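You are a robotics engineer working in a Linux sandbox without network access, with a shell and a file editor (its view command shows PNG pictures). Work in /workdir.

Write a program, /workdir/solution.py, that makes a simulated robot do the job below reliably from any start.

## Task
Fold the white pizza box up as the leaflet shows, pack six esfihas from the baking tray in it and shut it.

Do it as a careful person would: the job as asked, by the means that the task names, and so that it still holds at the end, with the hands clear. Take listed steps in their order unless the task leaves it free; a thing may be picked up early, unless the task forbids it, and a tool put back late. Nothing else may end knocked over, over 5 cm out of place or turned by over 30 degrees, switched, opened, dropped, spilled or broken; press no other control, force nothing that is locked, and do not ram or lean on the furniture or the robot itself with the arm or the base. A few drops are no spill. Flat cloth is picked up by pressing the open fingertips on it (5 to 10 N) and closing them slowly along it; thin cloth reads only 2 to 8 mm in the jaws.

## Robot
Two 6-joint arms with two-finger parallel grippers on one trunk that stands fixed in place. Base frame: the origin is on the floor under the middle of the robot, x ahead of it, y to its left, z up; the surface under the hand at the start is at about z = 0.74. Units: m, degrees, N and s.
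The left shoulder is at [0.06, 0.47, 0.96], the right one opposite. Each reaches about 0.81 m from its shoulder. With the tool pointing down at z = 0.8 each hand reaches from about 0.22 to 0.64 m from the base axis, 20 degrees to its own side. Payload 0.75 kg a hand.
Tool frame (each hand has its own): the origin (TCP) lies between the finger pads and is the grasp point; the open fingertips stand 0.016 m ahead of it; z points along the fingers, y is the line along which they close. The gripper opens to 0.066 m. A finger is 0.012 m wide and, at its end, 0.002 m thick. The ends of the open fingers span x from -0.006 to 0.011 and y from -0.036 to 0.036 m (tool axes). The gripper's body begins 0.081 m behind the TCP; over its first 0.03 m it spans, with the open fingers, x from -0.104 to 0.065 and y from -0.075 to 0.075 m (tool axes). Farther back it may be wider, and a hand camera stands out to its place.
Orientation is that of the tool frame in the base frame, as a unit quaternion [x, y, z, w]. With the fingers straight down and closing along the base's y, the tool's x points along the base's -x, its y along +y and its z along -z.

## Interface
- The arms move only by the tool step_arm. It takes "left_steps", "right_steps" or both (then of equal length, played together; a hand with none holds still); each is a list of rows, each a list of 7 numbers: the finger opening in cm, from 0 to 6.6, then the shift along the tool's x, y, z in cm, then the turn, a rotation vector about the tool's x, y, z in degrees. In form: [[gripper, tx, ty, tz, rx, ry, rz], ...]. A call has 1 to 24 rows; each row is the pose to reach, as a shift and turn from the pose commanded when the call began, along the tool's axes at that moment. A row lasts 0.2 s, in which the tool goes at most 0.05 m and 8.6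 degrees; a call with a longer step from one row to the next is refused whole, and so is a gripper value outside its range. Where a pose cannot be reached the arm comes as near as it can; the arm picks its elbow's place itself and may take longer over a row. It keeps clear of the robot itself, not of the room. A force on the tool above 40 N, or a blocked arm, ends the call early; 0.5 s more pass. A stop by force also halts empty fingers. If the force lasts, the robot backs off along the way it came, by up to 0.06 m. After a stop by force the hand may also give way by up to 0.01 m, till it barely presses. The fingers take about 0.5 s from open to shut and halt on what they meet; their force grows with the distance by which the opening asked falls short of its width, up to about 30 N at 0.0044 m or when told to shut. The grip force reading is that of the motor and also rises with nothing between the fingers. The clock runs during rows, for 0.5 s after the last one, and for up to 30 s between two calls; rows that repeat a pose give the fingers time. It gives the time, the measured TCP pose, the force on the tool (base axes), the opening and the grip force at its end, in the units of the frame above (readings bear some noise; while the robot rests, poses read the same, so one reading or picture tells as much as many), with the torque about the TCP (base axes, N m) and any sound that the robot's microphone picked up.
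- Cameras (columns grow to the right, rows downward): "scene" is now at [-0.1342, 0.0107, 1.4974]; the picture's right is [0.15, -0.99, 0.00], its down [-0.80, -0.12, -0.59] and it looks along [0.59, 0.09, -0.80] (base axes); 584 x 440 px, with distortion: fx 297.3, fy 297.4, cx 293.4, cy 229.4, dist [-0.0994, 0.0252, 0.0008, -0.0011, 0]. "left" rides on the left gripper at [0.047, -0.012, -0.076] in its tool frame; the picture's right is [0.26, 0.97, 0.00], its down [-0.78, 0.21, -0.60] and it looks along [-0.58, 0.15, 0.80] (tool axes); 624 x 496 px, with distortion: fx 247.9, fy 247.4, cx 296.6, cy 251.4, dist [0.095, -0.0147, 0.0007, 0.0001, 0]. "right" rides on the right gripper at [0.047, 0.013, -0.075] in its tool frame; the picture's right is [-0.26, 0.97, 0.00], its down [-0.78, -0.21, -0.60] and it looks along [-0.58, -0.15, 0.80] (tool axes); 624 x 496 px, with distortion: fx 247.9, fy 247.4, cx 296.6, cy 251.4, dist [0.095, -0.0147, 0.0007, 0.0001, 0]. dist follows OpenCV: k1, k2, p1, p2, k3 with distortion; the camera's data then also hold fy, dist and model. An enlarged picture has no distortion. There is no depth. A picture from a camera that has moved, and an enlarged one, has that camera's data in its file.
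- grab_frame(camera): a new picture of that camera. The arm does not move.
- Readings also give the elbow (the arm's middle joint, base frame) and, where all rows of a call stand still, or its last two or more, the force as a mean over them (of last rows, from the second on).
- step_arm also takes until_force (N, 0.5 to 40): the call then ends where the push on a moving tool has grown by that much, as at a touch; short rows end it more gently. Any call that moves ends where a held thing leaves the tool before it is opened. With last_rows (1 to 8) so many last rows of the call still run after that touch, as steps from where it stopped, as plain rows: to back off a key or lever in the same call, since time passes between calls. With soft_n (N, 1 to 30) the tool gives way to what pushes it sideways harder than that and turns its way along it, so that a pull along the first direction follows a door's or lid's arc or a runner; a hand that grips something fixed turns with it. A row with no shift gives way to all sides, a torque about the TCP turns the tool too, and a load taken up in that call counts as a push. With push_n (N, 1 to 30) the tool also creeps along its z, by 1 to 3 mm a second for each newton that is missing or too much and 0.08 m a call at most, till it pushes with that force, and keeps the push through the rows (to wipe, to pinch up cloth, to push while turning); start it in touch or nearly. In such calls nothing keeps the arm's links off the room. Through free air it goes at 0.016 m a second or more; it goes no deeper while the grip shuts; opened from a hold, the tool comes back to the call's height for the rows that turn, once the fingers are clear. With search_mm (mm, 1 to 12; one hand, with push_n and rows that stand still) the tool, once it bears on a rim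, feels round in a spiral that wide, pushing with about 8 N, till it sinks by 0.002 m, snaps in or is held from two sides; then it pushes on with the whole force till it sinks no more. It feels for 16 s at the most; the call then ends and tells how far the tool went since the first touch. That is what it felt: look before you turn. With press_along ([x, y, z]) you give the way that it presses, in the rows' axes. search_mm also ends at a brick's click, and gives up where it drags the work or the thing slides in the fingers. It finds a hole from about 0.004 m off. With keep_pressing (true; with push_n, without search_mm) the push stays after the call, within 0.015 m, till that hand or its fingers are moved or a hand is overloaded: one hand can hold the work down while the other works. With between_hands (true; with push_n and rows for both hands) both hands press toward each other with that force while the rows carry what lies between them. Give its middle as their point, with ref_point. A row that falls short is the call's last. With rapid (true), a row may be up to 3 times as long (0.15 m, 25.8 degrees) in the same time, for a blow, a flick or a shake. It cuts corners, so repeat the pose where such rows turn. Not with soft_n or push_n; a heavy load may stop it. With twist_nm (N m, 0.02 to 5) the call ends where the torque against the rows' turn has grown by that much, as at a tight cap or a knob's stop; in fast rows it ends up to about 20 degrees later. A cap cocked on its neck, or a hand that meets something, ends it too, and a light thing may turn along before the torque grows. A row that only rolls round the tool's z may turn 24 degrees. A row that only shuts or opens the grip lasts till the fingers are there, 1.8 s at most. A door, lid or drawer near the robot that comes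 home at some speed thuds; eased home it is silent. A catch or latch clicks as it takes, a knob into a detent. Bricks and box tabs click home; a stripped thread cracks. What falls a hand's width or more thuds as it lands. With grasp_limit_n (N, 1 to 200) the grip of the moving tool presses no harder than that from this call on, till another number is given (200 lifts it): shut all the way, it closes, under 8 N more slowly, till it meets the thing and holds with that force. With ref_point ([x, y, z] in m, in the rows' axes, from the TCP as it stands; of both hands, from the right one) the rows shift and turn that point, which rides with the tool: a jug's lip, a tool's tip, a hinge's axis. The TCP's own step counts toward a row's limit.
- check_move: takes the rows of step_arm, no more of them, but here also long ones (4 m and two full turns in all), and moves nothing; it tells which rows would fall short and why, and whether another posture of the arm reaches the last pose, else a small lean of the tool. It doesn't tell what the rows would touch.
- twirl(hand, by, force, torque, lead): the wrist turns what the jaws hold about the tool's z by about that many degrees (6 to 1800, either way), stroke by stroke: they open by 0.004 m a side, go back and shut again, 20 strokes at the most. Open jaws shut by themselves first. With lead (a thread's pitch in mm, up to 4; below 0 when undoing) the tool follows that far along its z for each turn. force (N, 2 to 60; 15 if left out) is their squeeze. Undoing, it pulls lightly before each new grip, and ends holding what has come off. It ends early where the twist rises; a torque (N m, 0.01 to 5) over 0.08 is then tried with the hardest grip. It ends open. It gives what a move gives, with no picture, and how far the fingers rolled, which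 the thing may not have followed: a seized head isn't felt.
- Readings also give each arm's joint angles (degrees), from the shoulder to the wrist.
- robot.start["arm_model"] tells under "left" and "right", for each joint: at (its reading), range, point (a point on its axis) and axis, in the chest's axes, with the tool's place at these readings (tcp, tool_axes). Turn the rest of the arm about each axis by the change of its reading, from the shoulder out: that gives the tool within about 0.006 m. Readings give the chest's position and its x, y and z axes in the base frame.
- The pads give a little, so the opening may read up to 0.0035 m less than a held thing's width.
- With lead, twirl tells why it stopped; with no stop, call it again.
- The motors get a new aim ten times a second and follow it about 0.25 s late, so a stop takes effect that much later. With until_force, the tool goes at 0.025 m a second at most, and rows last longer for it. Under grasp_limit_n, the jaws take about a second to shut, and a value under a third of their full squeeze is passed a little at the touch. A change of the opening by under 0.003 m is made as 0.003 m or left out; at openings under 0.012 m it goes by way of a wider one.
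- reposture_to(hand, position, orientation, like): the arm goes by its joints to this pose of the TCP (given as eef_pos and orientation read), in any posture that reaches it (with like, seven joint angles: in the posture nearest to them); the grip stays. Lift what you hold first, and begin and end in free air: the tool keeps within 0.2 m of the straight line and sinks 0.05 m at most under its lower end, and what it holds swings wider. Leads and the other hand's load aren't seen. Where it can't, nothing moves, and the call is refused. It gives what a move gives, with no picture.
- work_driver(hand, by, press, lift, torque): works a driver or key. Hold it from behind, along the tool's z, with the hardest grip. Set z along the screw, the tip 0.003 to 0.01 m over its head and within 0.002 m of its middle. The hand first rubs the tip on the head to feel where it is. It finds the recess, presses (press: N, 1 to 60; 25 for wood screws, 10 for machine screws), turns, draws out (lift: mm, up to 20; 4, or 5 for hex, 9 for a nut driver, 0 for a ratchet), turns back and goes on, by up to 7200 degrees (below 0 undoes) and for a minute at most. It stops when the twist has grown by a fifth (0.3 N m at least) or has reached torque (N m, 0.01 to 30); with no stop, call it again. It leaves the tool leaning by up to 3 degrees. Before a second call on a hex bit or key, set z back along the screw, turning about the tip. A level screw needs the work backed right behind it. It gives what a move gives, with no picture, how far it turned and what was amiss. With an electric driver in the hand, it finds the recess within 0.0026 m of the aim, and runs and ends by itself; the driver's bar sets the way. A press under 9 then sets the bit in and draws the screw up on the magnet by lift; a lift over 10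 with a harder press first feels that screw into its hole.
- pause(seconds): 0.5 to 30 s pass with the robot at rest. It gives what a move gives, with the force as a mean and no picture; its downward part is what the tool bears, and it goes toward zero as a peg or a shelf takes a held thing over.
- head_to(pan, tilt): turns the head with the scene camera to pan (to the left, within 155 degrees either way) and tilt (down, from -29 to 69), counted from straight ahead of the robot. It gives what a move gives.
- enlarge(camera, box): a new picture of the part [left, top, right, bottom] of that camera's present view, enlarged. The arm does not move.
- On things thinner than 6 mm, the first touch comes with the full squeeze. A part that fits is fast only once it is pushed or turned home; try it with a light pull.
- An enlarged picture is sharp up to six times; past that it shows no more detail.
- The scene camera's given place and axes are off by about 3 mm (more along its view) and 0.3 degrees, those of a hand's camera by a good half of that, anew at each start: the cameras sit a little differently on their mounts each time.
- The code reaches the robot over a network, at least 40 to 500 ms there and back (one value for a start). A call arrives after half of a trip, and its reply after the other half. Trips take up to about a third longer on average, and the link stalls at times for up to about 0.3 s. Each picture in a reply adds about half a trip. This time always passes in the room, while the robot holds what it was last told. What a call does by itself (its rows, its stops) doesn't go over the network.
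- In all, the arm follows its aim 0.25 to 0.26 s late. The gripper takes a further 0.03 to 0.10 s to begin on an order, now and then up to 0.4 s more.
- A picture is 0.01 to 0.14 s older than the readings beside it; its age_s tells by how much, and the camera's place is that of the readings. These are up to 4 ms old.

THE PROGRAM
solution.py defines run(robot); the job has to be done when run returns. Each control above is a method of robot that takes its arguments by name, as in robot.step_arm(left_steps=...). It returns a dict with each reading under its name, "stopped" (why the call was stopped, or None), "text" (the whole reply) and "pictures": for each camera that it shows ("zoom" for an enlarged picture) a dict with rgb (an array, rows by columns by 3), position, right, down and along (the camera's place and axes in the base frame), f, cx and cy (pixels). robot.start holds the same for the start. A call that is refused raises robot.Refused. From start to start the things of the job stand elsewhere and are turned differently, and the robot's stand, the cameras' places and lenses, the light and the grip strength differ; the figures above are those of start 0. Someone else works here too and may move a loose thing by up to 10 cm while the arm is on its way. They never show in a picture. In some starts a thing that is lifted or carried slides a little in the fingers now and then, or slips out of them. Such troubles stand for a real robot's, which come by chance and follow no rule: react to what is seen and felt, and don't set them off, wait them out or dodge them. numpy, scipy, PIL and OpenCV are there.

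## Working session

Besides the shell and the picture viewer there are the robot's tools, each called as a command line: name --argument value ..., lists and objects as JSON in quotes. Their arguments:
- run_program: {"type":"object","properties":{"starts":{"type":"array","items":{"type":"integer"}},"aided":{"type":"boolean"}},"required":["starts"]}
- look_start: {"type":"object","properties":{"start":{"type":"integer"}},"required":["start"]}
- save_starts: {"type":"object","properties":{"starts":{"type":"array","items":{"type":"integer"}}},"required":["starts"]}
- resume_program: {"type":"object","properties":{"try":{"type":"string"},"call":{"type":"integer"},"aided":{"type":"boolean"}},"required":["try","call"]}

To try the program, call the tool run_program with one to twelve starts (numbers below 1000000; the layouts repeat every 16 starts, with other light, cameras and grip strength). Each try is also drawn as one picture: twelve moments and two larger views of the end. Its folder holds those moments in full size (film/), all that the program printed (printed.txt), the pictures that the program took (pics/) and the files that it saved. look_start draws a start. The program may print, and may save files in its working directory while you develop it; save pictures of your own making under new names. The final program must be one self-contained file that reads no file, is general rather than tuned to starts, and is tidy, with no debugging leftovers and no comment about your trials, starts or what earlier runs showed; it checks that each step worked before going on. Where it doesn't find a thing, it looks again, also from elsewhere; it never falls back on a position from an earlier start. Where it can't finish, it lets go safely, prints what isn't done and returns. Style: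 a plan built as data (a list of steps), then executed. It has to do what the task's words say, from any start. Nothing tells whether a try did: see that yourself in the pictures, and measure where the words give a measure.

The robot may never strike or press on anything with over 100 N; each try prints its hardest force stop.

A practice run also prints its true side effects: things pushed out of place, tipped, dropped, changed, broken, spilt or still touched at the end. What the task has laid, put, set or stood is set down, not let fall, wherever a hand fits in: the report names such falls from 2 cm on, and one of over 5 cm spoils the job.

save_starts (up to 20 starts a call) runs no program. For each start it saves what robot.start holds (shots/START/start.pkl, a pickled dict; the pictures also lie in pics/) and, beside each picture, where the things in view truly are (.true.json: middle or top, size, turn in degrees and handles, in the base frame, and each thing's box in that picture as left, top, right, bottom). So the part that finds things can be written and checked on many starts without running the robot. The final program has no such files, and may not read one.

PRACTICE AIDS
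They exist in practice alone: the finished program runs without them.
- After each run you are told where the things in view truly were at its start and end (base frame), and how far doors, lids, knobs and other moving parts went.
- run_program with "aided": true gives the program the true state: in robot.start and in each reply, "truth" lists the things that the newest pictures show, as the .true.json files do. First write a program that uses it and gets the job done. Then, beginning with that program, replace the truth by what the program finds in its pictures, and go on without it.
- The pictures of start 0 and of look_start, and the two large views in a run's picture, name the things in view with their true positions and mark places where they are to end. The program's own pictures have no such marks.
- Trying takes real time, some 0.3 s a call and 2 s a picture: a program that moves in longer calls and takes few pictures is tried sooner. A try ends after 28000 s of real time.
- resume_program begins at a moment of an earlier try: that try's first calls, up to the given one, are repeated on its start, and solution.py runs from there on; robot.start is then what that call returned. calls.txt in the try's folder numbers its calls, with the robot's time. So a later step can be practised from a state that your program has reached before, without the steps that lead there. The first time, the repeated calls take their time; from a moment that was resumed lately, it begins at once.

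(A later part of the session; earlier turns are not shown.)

View /workdir/runs/119_start0/side0.png

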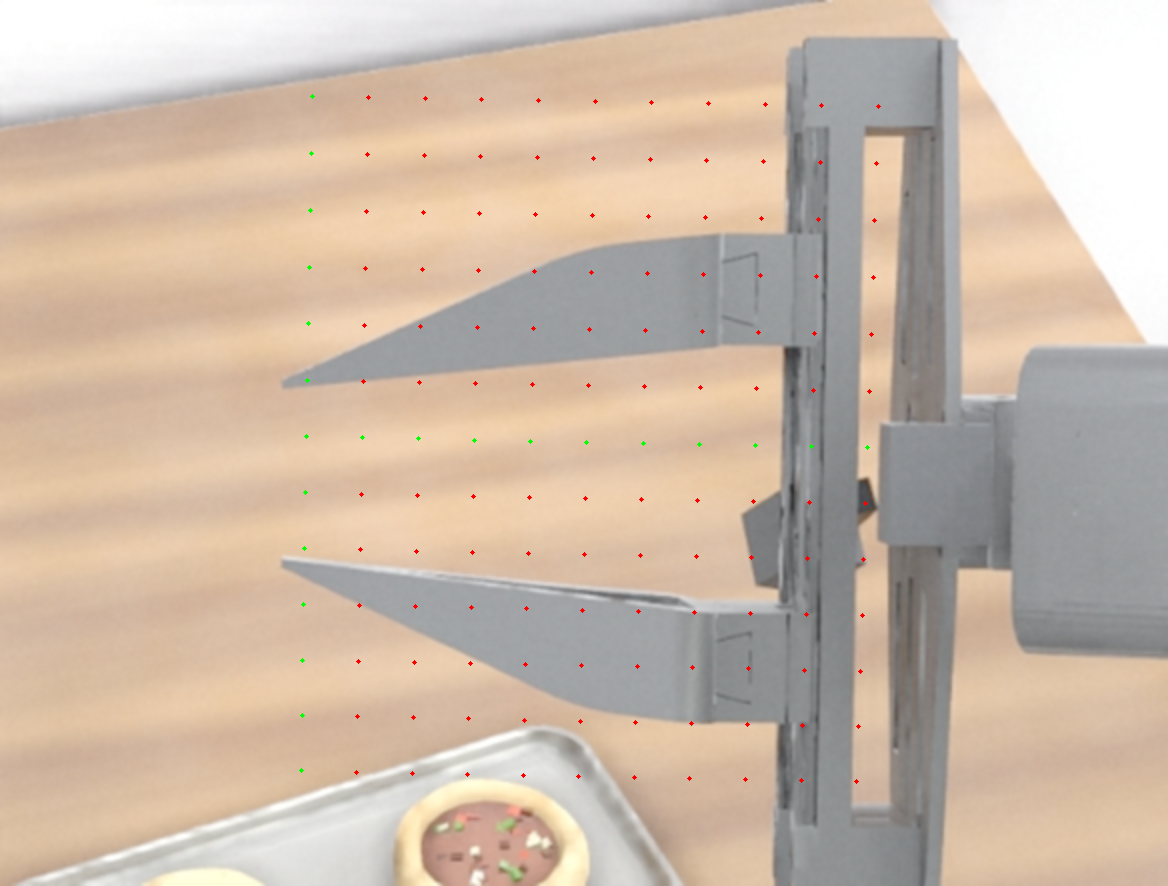

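View /workdir/runs/119_start0/side1.png

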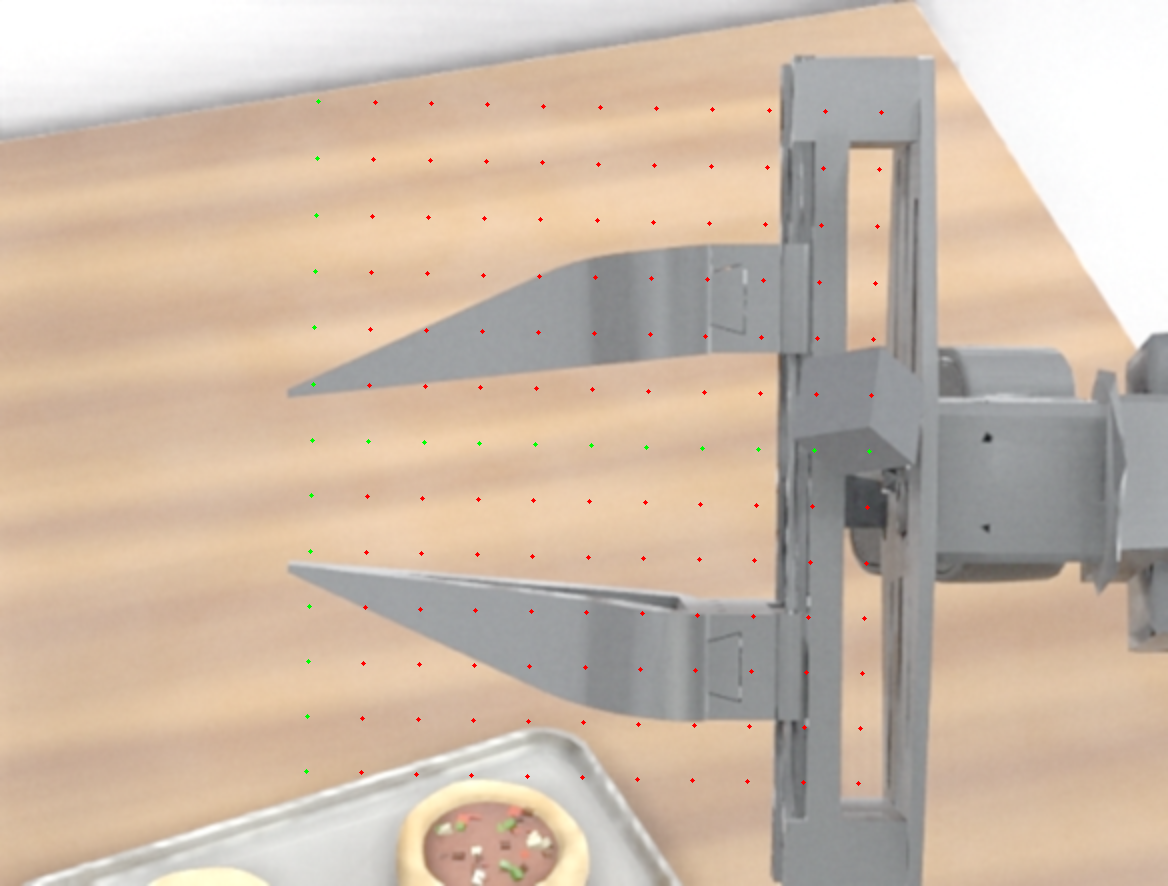

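View /workdir/runs/119_start0/side2.png

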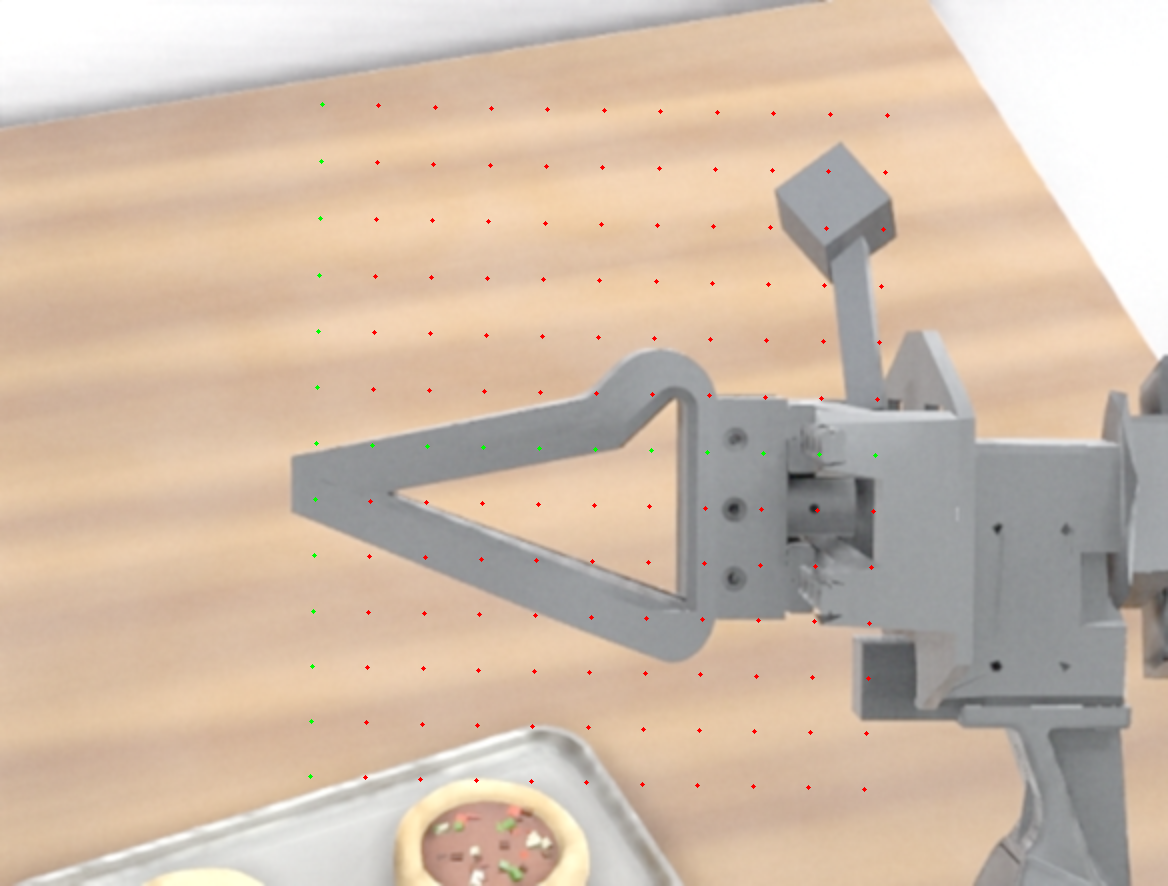

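```bash
cd /workdir/src; wc -l *.py; cat i_pack.py
```

```text
    83 a_base.py
   164 b_model.py
   301 c_vision.py
     5 cfg.py
   344 d_arm.py
    76 e_room.py
    50 ev.py
   207 f_cell.py
   446 g_fold.py
    70 h_move.py
   275 i_pack.py
    29 mock.py
    98 p_plan.py
    15 t0.py
     5 t1.py
     2 t2.py
    31 t3.py
    43 t4.py
    26 t5.py
    12 t6.py
    15 t7.py
     9 t8.py
    20 x_cal.py
    16 x_probe.py
    24 x_side.py
   136 z_debug.py
  2502 total


# ---------------------------------------------------------------- packing and shutting

SLOTS = np.array([(32, 63), (-44, 63), (44, 3), (-32, 3), (32, -57), (-44, -57)], float)  # from the lid's end
STEEPEST = 28  # the tilt beyond which the hand's camera would meet a wall
SHUT, AJAR = {'back wall': 87, 'lid': 93, 'flap': 86}, {'back wall': 49, 'lid': 48}
CARRYING = {'right': PLANAR, 'left': BENT}

Carry = namedtuple('Carry', 'arm source target tilt')


def outside_by(box, points):
    """How far points lie outside the box's walls."""
    return (abs(box.to_box(points)[..., :2]) - (SIDE_U, EAR_V)).max(-1)


def round_esfiha(arm, point, tilt, height, grip=None):
    """The pose with the pads over an esfiha at this point, and the fingertips that high above the table."""
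    box, point = arm.cell.box, np.r_[point[:2], TABLE + height + 4 * cs(tilt)[1]]
    azimuth = arm.azimuth(point)
    if arm.side == 'left':
        # In the box there is room for the fingers only beside the rows.
        azimuth += (box.place[2] - 85 - azimuth) * np.interp(outside_by(box, point), (0, 60), (1, 0))
    axes = about(2, azimuth) @ about(1, 180 - tilt)
    return Pose(point + 8 * axes[:, 2] * [1, 1, 0], axes, grip)


def carrying(arm, source, target, tilt):
    """Poses between two points, low over the tray and the base and higher over the walls."""
    points = np.linspace(source, target, int(np.linalg.norm(target - source) / 20) + 2)
    heights = np.interp(abs(outside_by(arm.cell.box, points)), (50, 80), (60, 36))
    return [round_esfiha(arm, point, tilt, height) for point, height in zip(points, heights)]


def plan_carry(arm, source, target):
    """The carry between these points with the least tilt of the hand, if the arm reaches both."""
    for tilt in range(4, STEEPEST + 1, 4):
        poses = ([round_esfiha(arm, source, tilt, height) for height in (75, 0)] + carrying(arm, source, target, tilt)
                 + [round_esfiha(arm, target, tilt, 0)])
        if arm.margin(*stack(poses), CARRYING[arm.side]) > (0 if tilt == STEEPEST else 4):
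            return Carry(arm, source, target, tilt)


def astride_front(cell, tilt, shift=(0, 0, 0)):
    """The right hand astride the front wall, leaning outward by this tilt.

    The lower fingertip abuts the wall's face, and the upper finger reaches a little way over its inner corner.
    """
    box, corner, depth = cell.box, np.array([0, -97.7, 45.8]), 6
    along = about(2, cell.right.azimuth(box.to_world(corner)) - box.place[2]) @ about(1, 180 - tilt)[:, 2]
    _, sin, cos = unit(along * [0, 1, -1])
    across, gap = np.array([0, cos, sin]), (TOP + CARD + depth * sin) / cos
    point = corner + depth * np.array([0, sin, -cos]) - across * gap / 2 + shift
    return Pose(box.to_world(point), box.axes @ frame(along, across), gap)


def behind_lid(box, back, lid, distance=None, off=3):
    """The pose with both fingertips on the lid's outside, or that far off it, for these angles of its creases.

    Toward the end they slide away from the hinge and so drag the back wall upright: else the wings land on the ears.
    """
    along, (cos, sin) = cs(back + lid), cs(np.interp(back + lid, (90, 180), (50, 41)))
    distance = distance or np.interp(back + lid, (90, 122, 158, 166), (185, 55, 92, 101))
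    v, z = (WALL_V, CARD / 2) + BACK * cs(back) + distance * along + off * along[::-1] * [1, -1]
    return Pose(box.to_world((0, v, max(z, 8))), box.axes @ frame((0, -sin, -cos), np.array([1.0, 0, 0])), 50)


def lid_sweep(box):
    """Poses that raise the back wall, and then bring the lid down till its flap is over the front wall.

    A lying lid is lifted by its end; one that stands ajar is pushed close to its crease.
    """
    back, lid = min(87, box['back wall'] - 3), min(52, box['lid'])
    if back + lid > 75:
        poses = ([behind_lid(box, back, lid, 10, off) for off in (50, 14)]
                 + [behind_lid(box, angle, lid, 10) for angle in steps(back, 90, 11)]
                 + [behind_lid(box, 90, *stage) for stage in ((56, 10), (65, 30), (68, 55), (68, 92))])
    else:
        poses = ([behind_lid(box, back, lid, distance, 14) for distance in (235, 192)]
                 + [behind_lid(box, a, lid, off=np.interp(a, (10, 36), (12, 3))) for a in steps(back, 90, 11)]
                 + [behind_lid(box, 90, angle) for angle in steps(lid, 68, 9)])
    return [poses[0].above(100)] + poses


def station_room(cell, places, slots):
    """The room at these places for shutting the box, and for the right hand to reach these slots."""
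    poses = ([astride_front(cell, 38).above(60), astride_front(cell, 54), astride_front(cell, 38)]
             + [round_esfiha(cell.right, cell.box.to_world((*slot, 0)), STEEPEST, 0) for slot in slots])
    skew = abs(bearing(places[:, :2] - SHOULDER['right'][:2]) - 90 - places[:, 2])
    return np.min([cell.margins(cell.right, poses, PLANAR, places), cell.room.for_box(cell.box, places, rises=True),
                   cell.room_for([lid_sweep(cell.box) + [behind_lid(cell.box, 90, 90)]], places), (30 - skew) / 2], 0)


def require_station(cell):
    """Have the box where it can be shut, and where the right hand reaches as many slots as the tray allows."""
    places = cell.free_places()
    first = next((k for k in (0, 2, 4, 5) if station_room(cell, places, SLOTS[k:]).max() > 3), len(SLOTS))
    cell.require(lambda places: station_room(cell, places, SLOTS[first:]))


def measure_right(cell):
    require_station(cell)
    cell.left.park()
    cell.measure(cell.right, 6)
    cell.right.measured = True


def slot_of(esfiha):
    """The number of the slot in which an esfiha lies, clear of the others; -1 if there is none."""
    distances = np.linalg.norm(SLOTS - esfiha, axis=1)
    return distances.argmin() if distances.min() < 16 and np.sort(distances)[1] > 50 else -1


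def holds(count):
    """A test for that many esfihas in their slots; all six may also lie elsewhere, apart and off the walls."""
    def test(cell):
        spread = (len(cell.packed) == len(SLOTS) and abs(np.array(cell.packed) - (0, 4)).max() < 70
                  and not cKDTree(cell.packed).query_pairs(46))
        return spread or sum(slot_of(esfiha) >= 0 for esfiha in cell.packed) >= count
    return test


def carries(cell):
    """The carries that would help, best first.

    The slots are filled from the lid's end. For one beyond its reach, the right hand passes an
    esfiha to the left by way of a nearer slot or of a free spot on the tray.
    """
    def world(point):
        return cell.box.to_world((*point, 14))

    def can(arm, point):
        return plan_carry(arm, point, point)

    for number, slot in enumerate(SLOTS):
        blocking = [e for e in cell.packed if np.linalg.norm(e - slot) <= 50]
        astray = [e for e in blocking or cell.packed if slot_of(e) < 0]
        if len(blocking) > len(astray) or len(blocking) > 1:
            continue
        passed = [e for e in cell.packed if slot_of(e) > number and not can(cell.right, world(slot))]
        sources = list(map(world, astray + passed)) + sorted(cell.outside, key=lambda e: -e[1])
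        for arm, source in product((cell.right, cell.left), sources[:1] if blocking else sources):
            yield plan_carry(arm, source, world(slot))
    for spot, source in product(cell.vacated, cell.outside):
        if can(cell.left, spot) and min(np.linalg.norm(e - spot) for e in cell.outside) > 65:
            yield plan_carry(cell.right, source, spot)


def come_down(arm, pose, depth):
    """Lower the fingers, or what they hold, lightly on the surface under this pose."""
    arm.path([pose.above(25)])
    arm.settle()
    arm.path([pose.above(10)], step=5)
    expect(arm.pose().point[2] < pose.point[2] + 15, 'something is in the way')
    arm.path([pose.above(-depth)], step=4)


def pick_up(arm, source, tilt):
    """Close the fingers gently round an esfiha; returns where it lies and how high the fingertips are."""
    arm.go(round_esfiha(arm, source, tilt, 75, OPEN), CARRYING[arm.side])
    arm.path([round_esfiha(arm, source, tilt, 36)])
    seen = [e for e in find_esfihas(arm.view(), source, 70) if np.linalg.norm(e - source) < 25]
    expect(seen, 'the esfiha has moved')
    pose = round_esfiha(arm, seen[0], tilt, 4)
    come_down(arm, pose, 3)
    arm.path([pose.above(arm.pose().point[2] - pose.point[2])])
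    arm.fingers(0, grasp_limit_n=3.5)
    expect(42 < arm.width < 58, 'the esfiha is not in the fingers')
    return seen[0], 4 + arm.pose().point[2] - pose.point[2]


def set_down(arm, point, tilt, height):
    come_down(arm, round_esfiha(arm, point, tilt, height), 3)
    arm.fingers(arm.width + 9)
    arm.path([arm.goal.above(70)])


def pack_esfiha(cell):
    """Carry one esfiha and set it down; if something is amiss on the way, put it back."""
    carry = next(filter(None, carries(cell)), None)
    if not carry:
        require_station(cell)
    expect(carry, 'no esfiha is seen within reach')
    arm, source, target, tilt = carry
    source, height = pick_up(arm, source, tilt)
    slot, boxed = cell.box.to_box(target), outside_by(cell.box, target) < 0
    try:
        arm.path(carrying(arm, source, target, tilt), step=25)
        expect(arm.width > 35, 'the esfiha has slipped out')
        expect(not boxed or cell.confirm(arm), 'the box has moved')
        set_down(arm, cell.box.to_world(slot) if boxed else target, tilt, height)
    except Retry:
        if arm.width > 35:
            arm.path([pose.above(20) for pose in carrying(arm, arm.pose().point, source, tilt)], step=25)
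            set_down(arm, source, tilt, height)
        raise
    if cell.room.at(cell.room.tray, source) < -20:
        cell.vacated.append(source)


def hold_front(cell):
    """Set the right hand astride the front wall; pushing the box a little puts the wall right at the lower finger."""
    right, inward = cell.right, cell.box.axes[:, 1]
    right.go(astride_front(cell, 38).above(60)._replace(grip=OPEN), PLANAR)
    expect(cell.confirm(right), 'the box has moved')
    right.path([astride_front(cell, 54, (0, -12, z)) for z in (35, 11)])
    right.settle()
    right.path([astride_front(cell, 54, (0, 7, 11))], step=3)
    miss = right.pose().point - astride_front(cell, 54).point
    cell.box.place[:2] += inward[:2] * (miss @ inward)
    right.path([astride_front(cell, 54, (0, 2, -2))], 3, step=3)
    miss = cell.box.to_box(right.pose().point) - cell.box.to_box(astride_front(cell, 54).point)
    print('miss', miss)
    right.bear(5)
    return miss


def lower_lid(cell, back, angles, push):
    """Bring the lid down through these angles, as far as it goes without force."""
    for angle in angles:
        cell.left.path([behind_lid(cell.box, back, angle)], push, step=6)
        if np.linalg.norm(cell.left.read('force')) > 25:
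            break


def guide_flap(cell, miss):
    """Swing the lid over, bend its flap in with the back of the upper right finger, and let it slide down that."""
    left, right, inward = cell.left, cell.right, cell.box.axes[:, 1]

    def pivot(*tilts):
        poses = [astride_front(cell, tilt, miss) for tilt in tilts]
        right.path([pose._replace(grip=pose.grip - 3) for pose in poses], 6, swing=3, grasp_limit_n=5)

    left.path(lid_sweep(cell.box), step=15)
    pivot(46, 38)
    pivot(32, 26)
    snap(cell)
    lower_lid(cell, 90, (71, 74, 77), -2 * (inward + UP))
    pivot(33, 40)
    lower_lid(cell, 90, (80, 83), -2 * (inward + UP))
    snap(cell)
    expect(left.pose().point[2] < TABLE + 64, 'the flap does not go in')


def shut_lid(cell):
    """The left hand swings the lid shut; the right holds the box and guides the flap."""
    left, right = cell.left, cell.right
    cell.require(lambda places: station_room(cell, places, []))
    left.go(lid_sweep(cell.box)[0], cell.choose([cell.box], lid_sweep)[1])
    miss = hold_front(cell)
    box, inward, cell.outcomes = cell.box, cell.box.axes[:, 1], [SHUT, AJAR]
    try:
        guide_flap(cell, miss)
        last = [([behind_lid(box, 90, 90)], 7), ([behind_lid(box, 90, 90).above(100)], 0)]
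    except Retry as reason:
        print('again:', reason)
        left.move(left.goal.point + 15 * UP + 10 * inward)
        last = [([behind_lid(box, *angles, 92, 8) for angles in ((83, 60), (65, 52), (40, 40))], 0)]
    right.path([Pose(right.pose().point + 14 * UP - 14 * inward, right.goal.axes, right.width + 8)], step=4)
    right.move(right.goal.point + 25 * UP - 110 * inward, step=30)
    for poses, push in last:
        left.path(poses, push)


def press_lid(cell):
    """Press home a lid whose flap is only just in."""
    def poses(box):
        return [behind_lid(box, 86, 78).above(40), behind_lid(box, 86, 94)]

    cell.left.go(poses(cell.box)[0], cell.choose([cell.box], poses)[1])
    expect(cell.confirm(cell.left), 'the box has moved')
    cell.outcomes = [SHUT, AJAR]
    lower_lid(cell, 86, (84, 88, 91, 94), 7)
    cell.left.path([cell.left.goal.above(100)])
```

```bash
cd /workdir/src; cat cfg.py z_debug.py p_plan.py; cat /tmp/sh.sh /tmp/sl.sh
```

```text
CFG['cheat']=False
ALLOWANCE=6
def snap(cell): cell.close_up(cell.box.to_world(list(product((-60, 60), (-200, 0), (0, 160)))))
def _r(cell): log(work(cell, PLAN[-1]))
CFG['resume']=_r


# ================= debug harness (not part of the final program)
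import pickle, time, os, glob, traceback, sys, builtins
np.set_printoptions(suppress=True, precision=1, linewidth=200)
CFG = dict(stop=None, cheat=True, only_survey=False)
exec(open('/workdir/src/cfg.py').read())
LOG = open('log.txt', 'w', buffering=1)
def log(*a): builtins.print(*a, file=LOG)
print = log
AB = {n: ''.join(w[0] for w in n.split()) for n in NAMES}; AB.update({'far wing': 'fW', 'near wing': 'nW'})
def fmt(v, n=0): return ' '.join('%.*f' % (n, x) for x in v)
TRUE = {'angles': {}, 'place': None, 'tilt': 0, 'fresh': set(), 'es': []}
OFF = np.zeros(3)
def read_truth(reply):
    TRUE['fresh'] = set(); es = []
    for t in reply.get('truth') or []:
        n = t['name'].replace('white pizza box', '').strip().replace('left', 'near').replace('right', 'far').replace('lid wing', 'wing').replace('lid flap', 'flap')
        if n == '': TRUE['place'] = np.array([t['centre'][0] * 1000, t['centre'][1] * 1000, t['yaw']]) + OFF; TRUE['tilt'] = t.get('tilt', 0); TRUE['fresh'].add('base')
        elif n in NAMES and 'now' in t: TRUE['angles'][n] = t['now']; TRUE['fresh'].add(n)
        elif n == 'esfiha': es.append(np.array(t['centre']) * 1000 + OFF * [1, 1, 0])
    if es: TRUE['es'] = es
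class Spy:
    def __init__(s, robot): s.r = robot; s.start = robot.start; s.Refused = robot.Refused; s.n = 0; s.cell = None; s.last = {}; s.pics = 0; s.reply = robot.start; read_truth(robot.start)
    def __getattr__(s, name):
        def f(**k):
            r = getattr(s.r, name)(**k); s.n += 1; read_truth(r); c = s.cell
            if name in ('grab_frame', 'enlarge'): s.pics += 1; s.pic = r['pictures'][k['camera'] if name == 'grab_frame' else 'zoom']; return r
            s.reply = r
            ch = ' '.join('%s=%.0f' % (AB[n], a) for n, a in TRUE['angles'].items() if abs(a - s.last.get(n, 0)) > 1.2)
            s.last.update({n: a for n, a in TRUE['angles'].items() if abs(a - s.last.get(n, 0)) > 1.2})
            if name == 'step_arm' and c and c.box:
                h = 'left' if 'left_steps' in k else 'right'; arm = getattr(c, h); c.reply = r; p = arm.pose().point
                b = Box(TRUE['place']) if TRUE['place'] is not None else c.box
                who = [x.name for x in traceback.extract_stack()[:-1] if x.name not in ('send', 'call', 'path', 'move', 'press_on')][-1]
                ex = [l for l in r['text'].split('\n') if not l.startswith(('clock', 'left_', 'right_', 'chest', 'head', 'stops so far', 'left joints allow', 'right joints allow'))]
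                if who != 'swing_to' or ex or ch: log('   %d %s %s @ %s e %s F %s g %.1f %.0fN %s box %s %s %s' % (s.n, who, h[0], fmt(b.to_box(p)), fmt((p - arm.goal.point) @ b.axes), fmt(r[h + '_force']), arm.width, r[h + '_gripper_force'], ch, fmt(b.place), TRUE['tilt'] or '', str(ex)[:130] if ex else ''))
            elif r.get('stopped') or ch: log('   %d %s %s %s' % (s.n, name, r.get('stopped') or '', ch))
            return r
        return f
def true_box(box):
    b = box.bent(TRUE['angles']) if TRUE['angles'] else box.copy()
    if TRUE['place'] is not None and 'base' in TRUE['fresh']: b.place = np.where(abs(b.place - TRUE['place']) > [4, 4, 1.5], TRUE['place'], b.place)
    return b
SEEN = []
def compare(cell, tag, prior, outcomes):
    expected = {n for o in outcomes for n in o}
    spy, b = cell.robot, cell.box
    bad = {n: (b[n], TRUE['angles'][n]) for n in TRUE['fresh'] if n != 'base' and abs(b[n] - TRUE['angles'][n]) > (2 if n in ('lid', 'back wall') else 3.5)}
    d = b.place - TRUE['place'] if 'base' in TRUE['fresh'] else np.zeros(3)
    log(' %s %d pic %d t %.0f place %s d %s' % (tag, spy.n, spy.pics, spy.reply['clock'], fmt(b.place), fmt(d, 1)), ' '.join('%s=%.0f' % (AB[n], b[n]) for n in NAMES if n in expected), 'BAD ' + ' '.join('%s %.0f/%.0f' % (AB[n], *v) for n, v in bad.items()) if bad else '')
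    SEEN.append(dict(tag=tag, n=spy.n, pic=spy.pics, joints=cell.left.joints(), error=cell.left.error.copy(), prior=(prior.place, prior.angles), outcomes=outcomes, est=(b.place.copy(), b.angles.copy()), true=(TRUE['place'], dict(TRUE['angles']), set(TRUE['fresh']))))
    if CFG['cheat']:
        for n, v in bad.items():
            if abs(v[0] - v[1]) > 6: b.angles[NAMES.index(n)] = v[1]
def wrap(cls, name):
    old = getattr(cls, name)
    def deco(f): setattr(cls, name, lambda *a, **k: f(old, *a, **k))
    return deco
@wrap(Cell, 'look')
def _(old, cell):
    prior, outcomes = cell.box.copy(), cell.outcomes
    old(cell); compare(cell, 'LOOK', prior, outcomes); save(cell)
@wrap(Cell, 'take_stock')
def _(old, cell):
    old(cell); pickle.dump((cell.robot.pic, cell.box.place, cell.box.angles), open('zoom%d.pkl' % cell.robot.n, 'wb')); save(cell)
    log(' STOCK', cell.robot.n, np.round(cell.packed).astype(int).tolist(), len(cell.outside), 'true', [np.round(cell.box.to_box(e)).astype(int).tolist() for e in TRUE['es'] if outside_by(cell.box, e) < 20])
@wrap(Cell, 'check_lid')
def _(old, cell):
    prior, outcomes = cell.box.copy(), cell.outcomes
    old(cell); pickle.dump((cell.robot.pic, prior.place, prior.angles, TRUE), open('lid%d.pkl' % cell.robot.n, 'wb')); compare(cell, 'LID', prior, outcomes); save(cell)
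def save(cell):
    if TRUE['place'] is not None:
        st = dict(off=OFF, place=cell.box.place, angles=cell.box.angles, el=cell.left.error, er=cell.right.error, stage=STATE.get('stage', 0), room_file=STATE['room'], extra={k: v for k, v in cell.__dict__.items() if k in ('packed', 'outside', 'vacated', 'clicks', 'locked')}, mr=cell.right.measured, title=PLAN[STATE.get('stage', 0)].title)
        pickle.dump(st, open('/workdir/state2/%.2f_%.4f.pkl' % (cell.robot.reply['clock'], cell.robot.reply['left_eef_pos'][0]), 'wb'))
@wrap(Cell, 'approach')
def _(old, cell, crease, hover, posture, outcomes):
    prior = cell.box.copy(); old(cell, crease, hover, posture, outcomes); compare(cell, 'hover %s %s %+d %+d' % (AB[crease.name], fmt(crease.spot[:2]), crease.sign, posture), prior, [])
@wrap(Cell, 'confirm')
def _(old, cell, arm, *a):
    prior = cell.box.copy(); ok = old(cell, arm, *a)
    if not ok or arm.side == 'right' or cell.right.measured: compare(cell, 'confirm %s %s' % (arm.side, ok), prior, [])
    return ok
@wrap(Cell, 'overview')
def _(old, cell):
    v = old(cell); pickle.dump(cell.robot.pic, open('overview%d.pkl' % cell.robot.n, 'wb')); return v
@wrap(Cell, 'measure')
def _(old, cell, arm, count):
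    vs = old(cell, arm, count); log('MEASURED', arm.side, arm.error, 'box', cell.box.place, TRUE['place'])
    if arm.side == 'left' and TRUE['place'] is not None: OFF[:] += cell.box.place - TRUE['place']; TRUE['place'] = cell.box.place.copy()
    STATE['room'] = '/workdir/state2/room_%d.bin' % (abs(hash(cell.box.place.tobytes())) % 10 ** 9); pickle.dump(cell.room.__dict__, open(STATE['room'], 'wb'))
    return vs
PLAN = [st._replace(look=getattr(Cell, st.look.__name__)) for st in PLAN]
STATE = {}; T0 = time.time()
VIEWS = []
@wrap(Arm, 'view')
def _(old, arm):
    v = old(arm); b = arm.cell.box
    VIEWS.append(dict(pic=arm.cell.robot.pics, n=arm.cell.robot.n, side=arm.side, joints=v.joints, error=arm.error.copy(), place=b.place.copy(), angles=b.angles.copy(), true=(TRUE['place'], dict(TRUE['angles']), set(TRUE['fresh']), list(TRUE['es'])))); return v
@wrap(Cell, 'close_up')
def _(old, cell, points):
    v = old(cell, points); b = cell.box or Box((0, 0, 0))
    VIEWS.append(dict(pic=cell.robot.pics, n=cell.robot.n, side='scene', joints=cell.left.joints(), error=None, place=b.place.copy(), angles=b.angles.copy(), true=(TRUE['place'], dict(TRUE['angles']), set(TRUE['fresh']), list(TRUE['es'])))); return v
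_attempt, _work, _move_box, _Cell = attempt, work, move_box, Cell
def attempt(cell, step):
    log('STEP', step.move.__name__, *step.arguments[:1], 'call', cell.robot.n, 'real %.0f' % (time.time() - T0))
    if CFG['stop'] and CFG['stop'] in step.move.__name__ + ' ' + str(step.arguments[:1]): raise SystemExit
    return _attempt(cell, step)
def move_box(cell, *a): log(' MOVE'); return _move_box(cell, *a)
_pick_up = pick_up
def pick_up(arm, source, tilt): log(' PICK', arm.side, fmt(arm.cell.box.to_box(source)), tilt); return _pick_up(arm, source, tilt)
def work(cell, stage): STATE['stage'] = PLAN.index(stage); return _work(cell, stage)
def resume(spy):
    r = spy.start; f = min(glob.glob('/workdir/state2/*.pkl'), key=lambda f: abs(np.array(f[16:-4].split('_'), float) - [r['clock'], r['left_eef_pos'][0]]) @ [1, 100])
    st = pickle.load(open(f, 'rb')); OFF[:] = st['off']; read_truth(r); cell = spy.cell = _Cell(spy); cell.room.__dict__ = pickle.load(open(st['room_file'], 'rb')); STATE['room'] = st['room_file']
    cell.left.error, cell.right.error, cell.left.measured, cell.right.measured = st['el'], st['er'], True, st.get('mr', False); cell.box = true_box(Box(st['place'], st['angles'])); cell.__dict__.update(st['extra'])
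    for arm in (cell.left, cell.right): arm.goal = arm.pose()
    cell.overview()
    log('RESUMED', f, r['clock'], cell.box.place, cell.box.angles)
    if 'resume' in CFG: return CFG['resume'](cell)
    for stage in PLAN[st['stage'] + ('title' not in st):]:
        if not work(cell, stage): log('GAVE UP', stage.title); break
_run = run
def run(robot):
    global Cell
    spy, t0, end = Spy(robot), time.time(), 'done'
    def Cell(r): spy.cell = _Cell(r); return spy.cell
    try:
        if robot.start['clock'] > 0: resume(spy)
        elif CFG['only_survey']: Cell(spy).survey()
        else: _run(spy)
    except SystemExit: end = 'stopped'
    except Exception as e: log(traceback.format_exc()); end = repr(e)[:150]
    pickle.dump(SEEN, open('seen.pkl', 'wb')); pickle.dump(VIEWS, open('views.pkl', 'wb')); b = spy.cell.box
    builtins.print(end, 'calls', spy.n, 'real %.0f' % (time.time() - t0), ' '.join('%s=%.0f' % (AB[n], a) for n, a in (TRUE['angles'].items() or zip(NAMES, b.angles)) if abs(a) > 3))
    if not CFG.get('keep_view'): robot.head_to(pan=150, tilt=-25); robot.grab_frame(camera='scene')


# ---------------------------------------------------------------- the plan

Step = namedtuple('Step', 'done move arguments', defaults=[()])
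Stage = namedtuple('Stage', 'title steps look', defaults=[Cell.look])
ALLOWANCE = 18  # for one step; its own move costs 3, and moving the box for it 1


def bent(goal):
    """A test for one of these creases having reached its angle."""
    return lambda cell: any(cell.box[name] >= angle for name, angle in goal.items())


def side_steps(which):
    side = which + ' side'
    return [Step(bent({side: 14}), lever_side, [side]),
            Step(bent({side: 32}), pry_side, [side]),
            Step(bent({side: 60}), bite_side, [side]),
            Step(bent({side: 78}), draw_over, [side, (0, 45, -45), 45, 162])]


def ear_steps(which):
    front, back = which + ' front ear', which + ' back ear'
    return [Step(bent({front: 70}), roll_ear, [front, 148, 36, 18, 85]),
            Step(bent({back: 81}), roll_ear, [back, 162, 40, 22, 95])]


def wing_steps(which):
    wing = which + ' wing'
    return [Step(bent({wing: 45}), bend_tab, [wing, (260, 225, 295), 126, 75]),
            Step(bent({wing: 86}), draw_over, [wing, (260, 225, 295), 38, 173])]


PLAN = [
    Stage('find the box', [Step(lambda cell: cell.left.measured, Cell.start)]),
    Stage('fold the sides up', side_steps('far') + side_steps('near')),
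    Stage('fold the four ears in', ear_steps('near') + ear_steps('far')),
    Stage('fold the front wall up and roll it over the ears', [
        Step(bent({'front wall': 9, STRIP: 34}), rock, ['front wall', 44]),
        Step(bent({STRIP: 34}), raise_strip),
        Step(bent({'front wall': 42, STRIP: 85}), raise_wall),
        Step(bent({STRIP: 66}), crease_top),
        Step(bent({'front wall': 82}), fold_strip),
        Step(lambda cell: cell.locked, press_strip)]),
    Stage('raise the back wall and the lid', [Step(bent({'back wall': 7}), rock, ['back wall', 46])]),
    Stage('fold the wings and the flap in', wing_steps('far') + wing_steps('near')
          + [Step(bent({'flap': 50}), bend_tab, ['flap', [0], 116, 75])]),
    Stage('pack six esfihas', [Step(lambda cell: cell.right.measured, measure_right)]
          + [Step(holds(count), pack_esfiha) for count in range(1, 7)], Cell.take_stock),
    Stage('shut the lid', [Step(bent({LONG: 162}), shut_lid), Step(bent({LONG: 175}), press_lid)], Cell.check_lid),
]


def attempt(cell, step):
    """Make a step's move, or move the box for it; returns what that cost of the step's allowance."""
    try:
        step.move(cell, *step.arguments)
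        return 3
    except Misplaced as need:
        move_box(cell, *need.args)
        return 1


def let_go(cell):
    for arm in (cell.right, cell.left):
        with suppress(Retry):
            arm.let_go()


def work(cell, stage):
    """Go on with the first step of a stage that is not done, and look after each move; True once all are done."""
    spent, index, moved = [0] * len(stage.steps), 0, False
    while spent[index] < ALLOWANCE + 6:
        try:
            if moved and cell.left.measured:
                stage.look(cell)
            pending = [k for k, step in enumerate(stage.steps) if not step.done(cell)]
            if not pending or spent[pending[0]] >= ALLOWANCE:
                return not pending
            index, moved = pending[0], True
            spent[index] += attempt(cell, stage.steps[index])
        except Exception as reason:
            print('again:', reason)
            spent[index] += 2
            let_go(cell)
    return False


def run(robot):
    cell, remaining = Cell(robot), list(PLAN)
    while remaining and work(cell, remaining[0]):
        del remaining[0]
    let_go(cell)
    for arm in (cell.right, cell.left):
        with suppress(Retry):
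            arm.park()
    print('not done: ' + '; '.join(stage.title for stage in remaining) if remaining else 'the box is packed and shut')
awk '/STEP shut_lid/{f=1} f' /workdir/runs/$1/log.txt | grep -v "swing_to\|settle\|reposture\|head_to\|RESUMED\| fingers " | cut -c1-${2:-130}
grep -v "swing_to\|settle\|reposture\|head_to\|RESUMED\| fingers " /workdir/runs/$1/log.txt | cut -c1-${2:-130}
```

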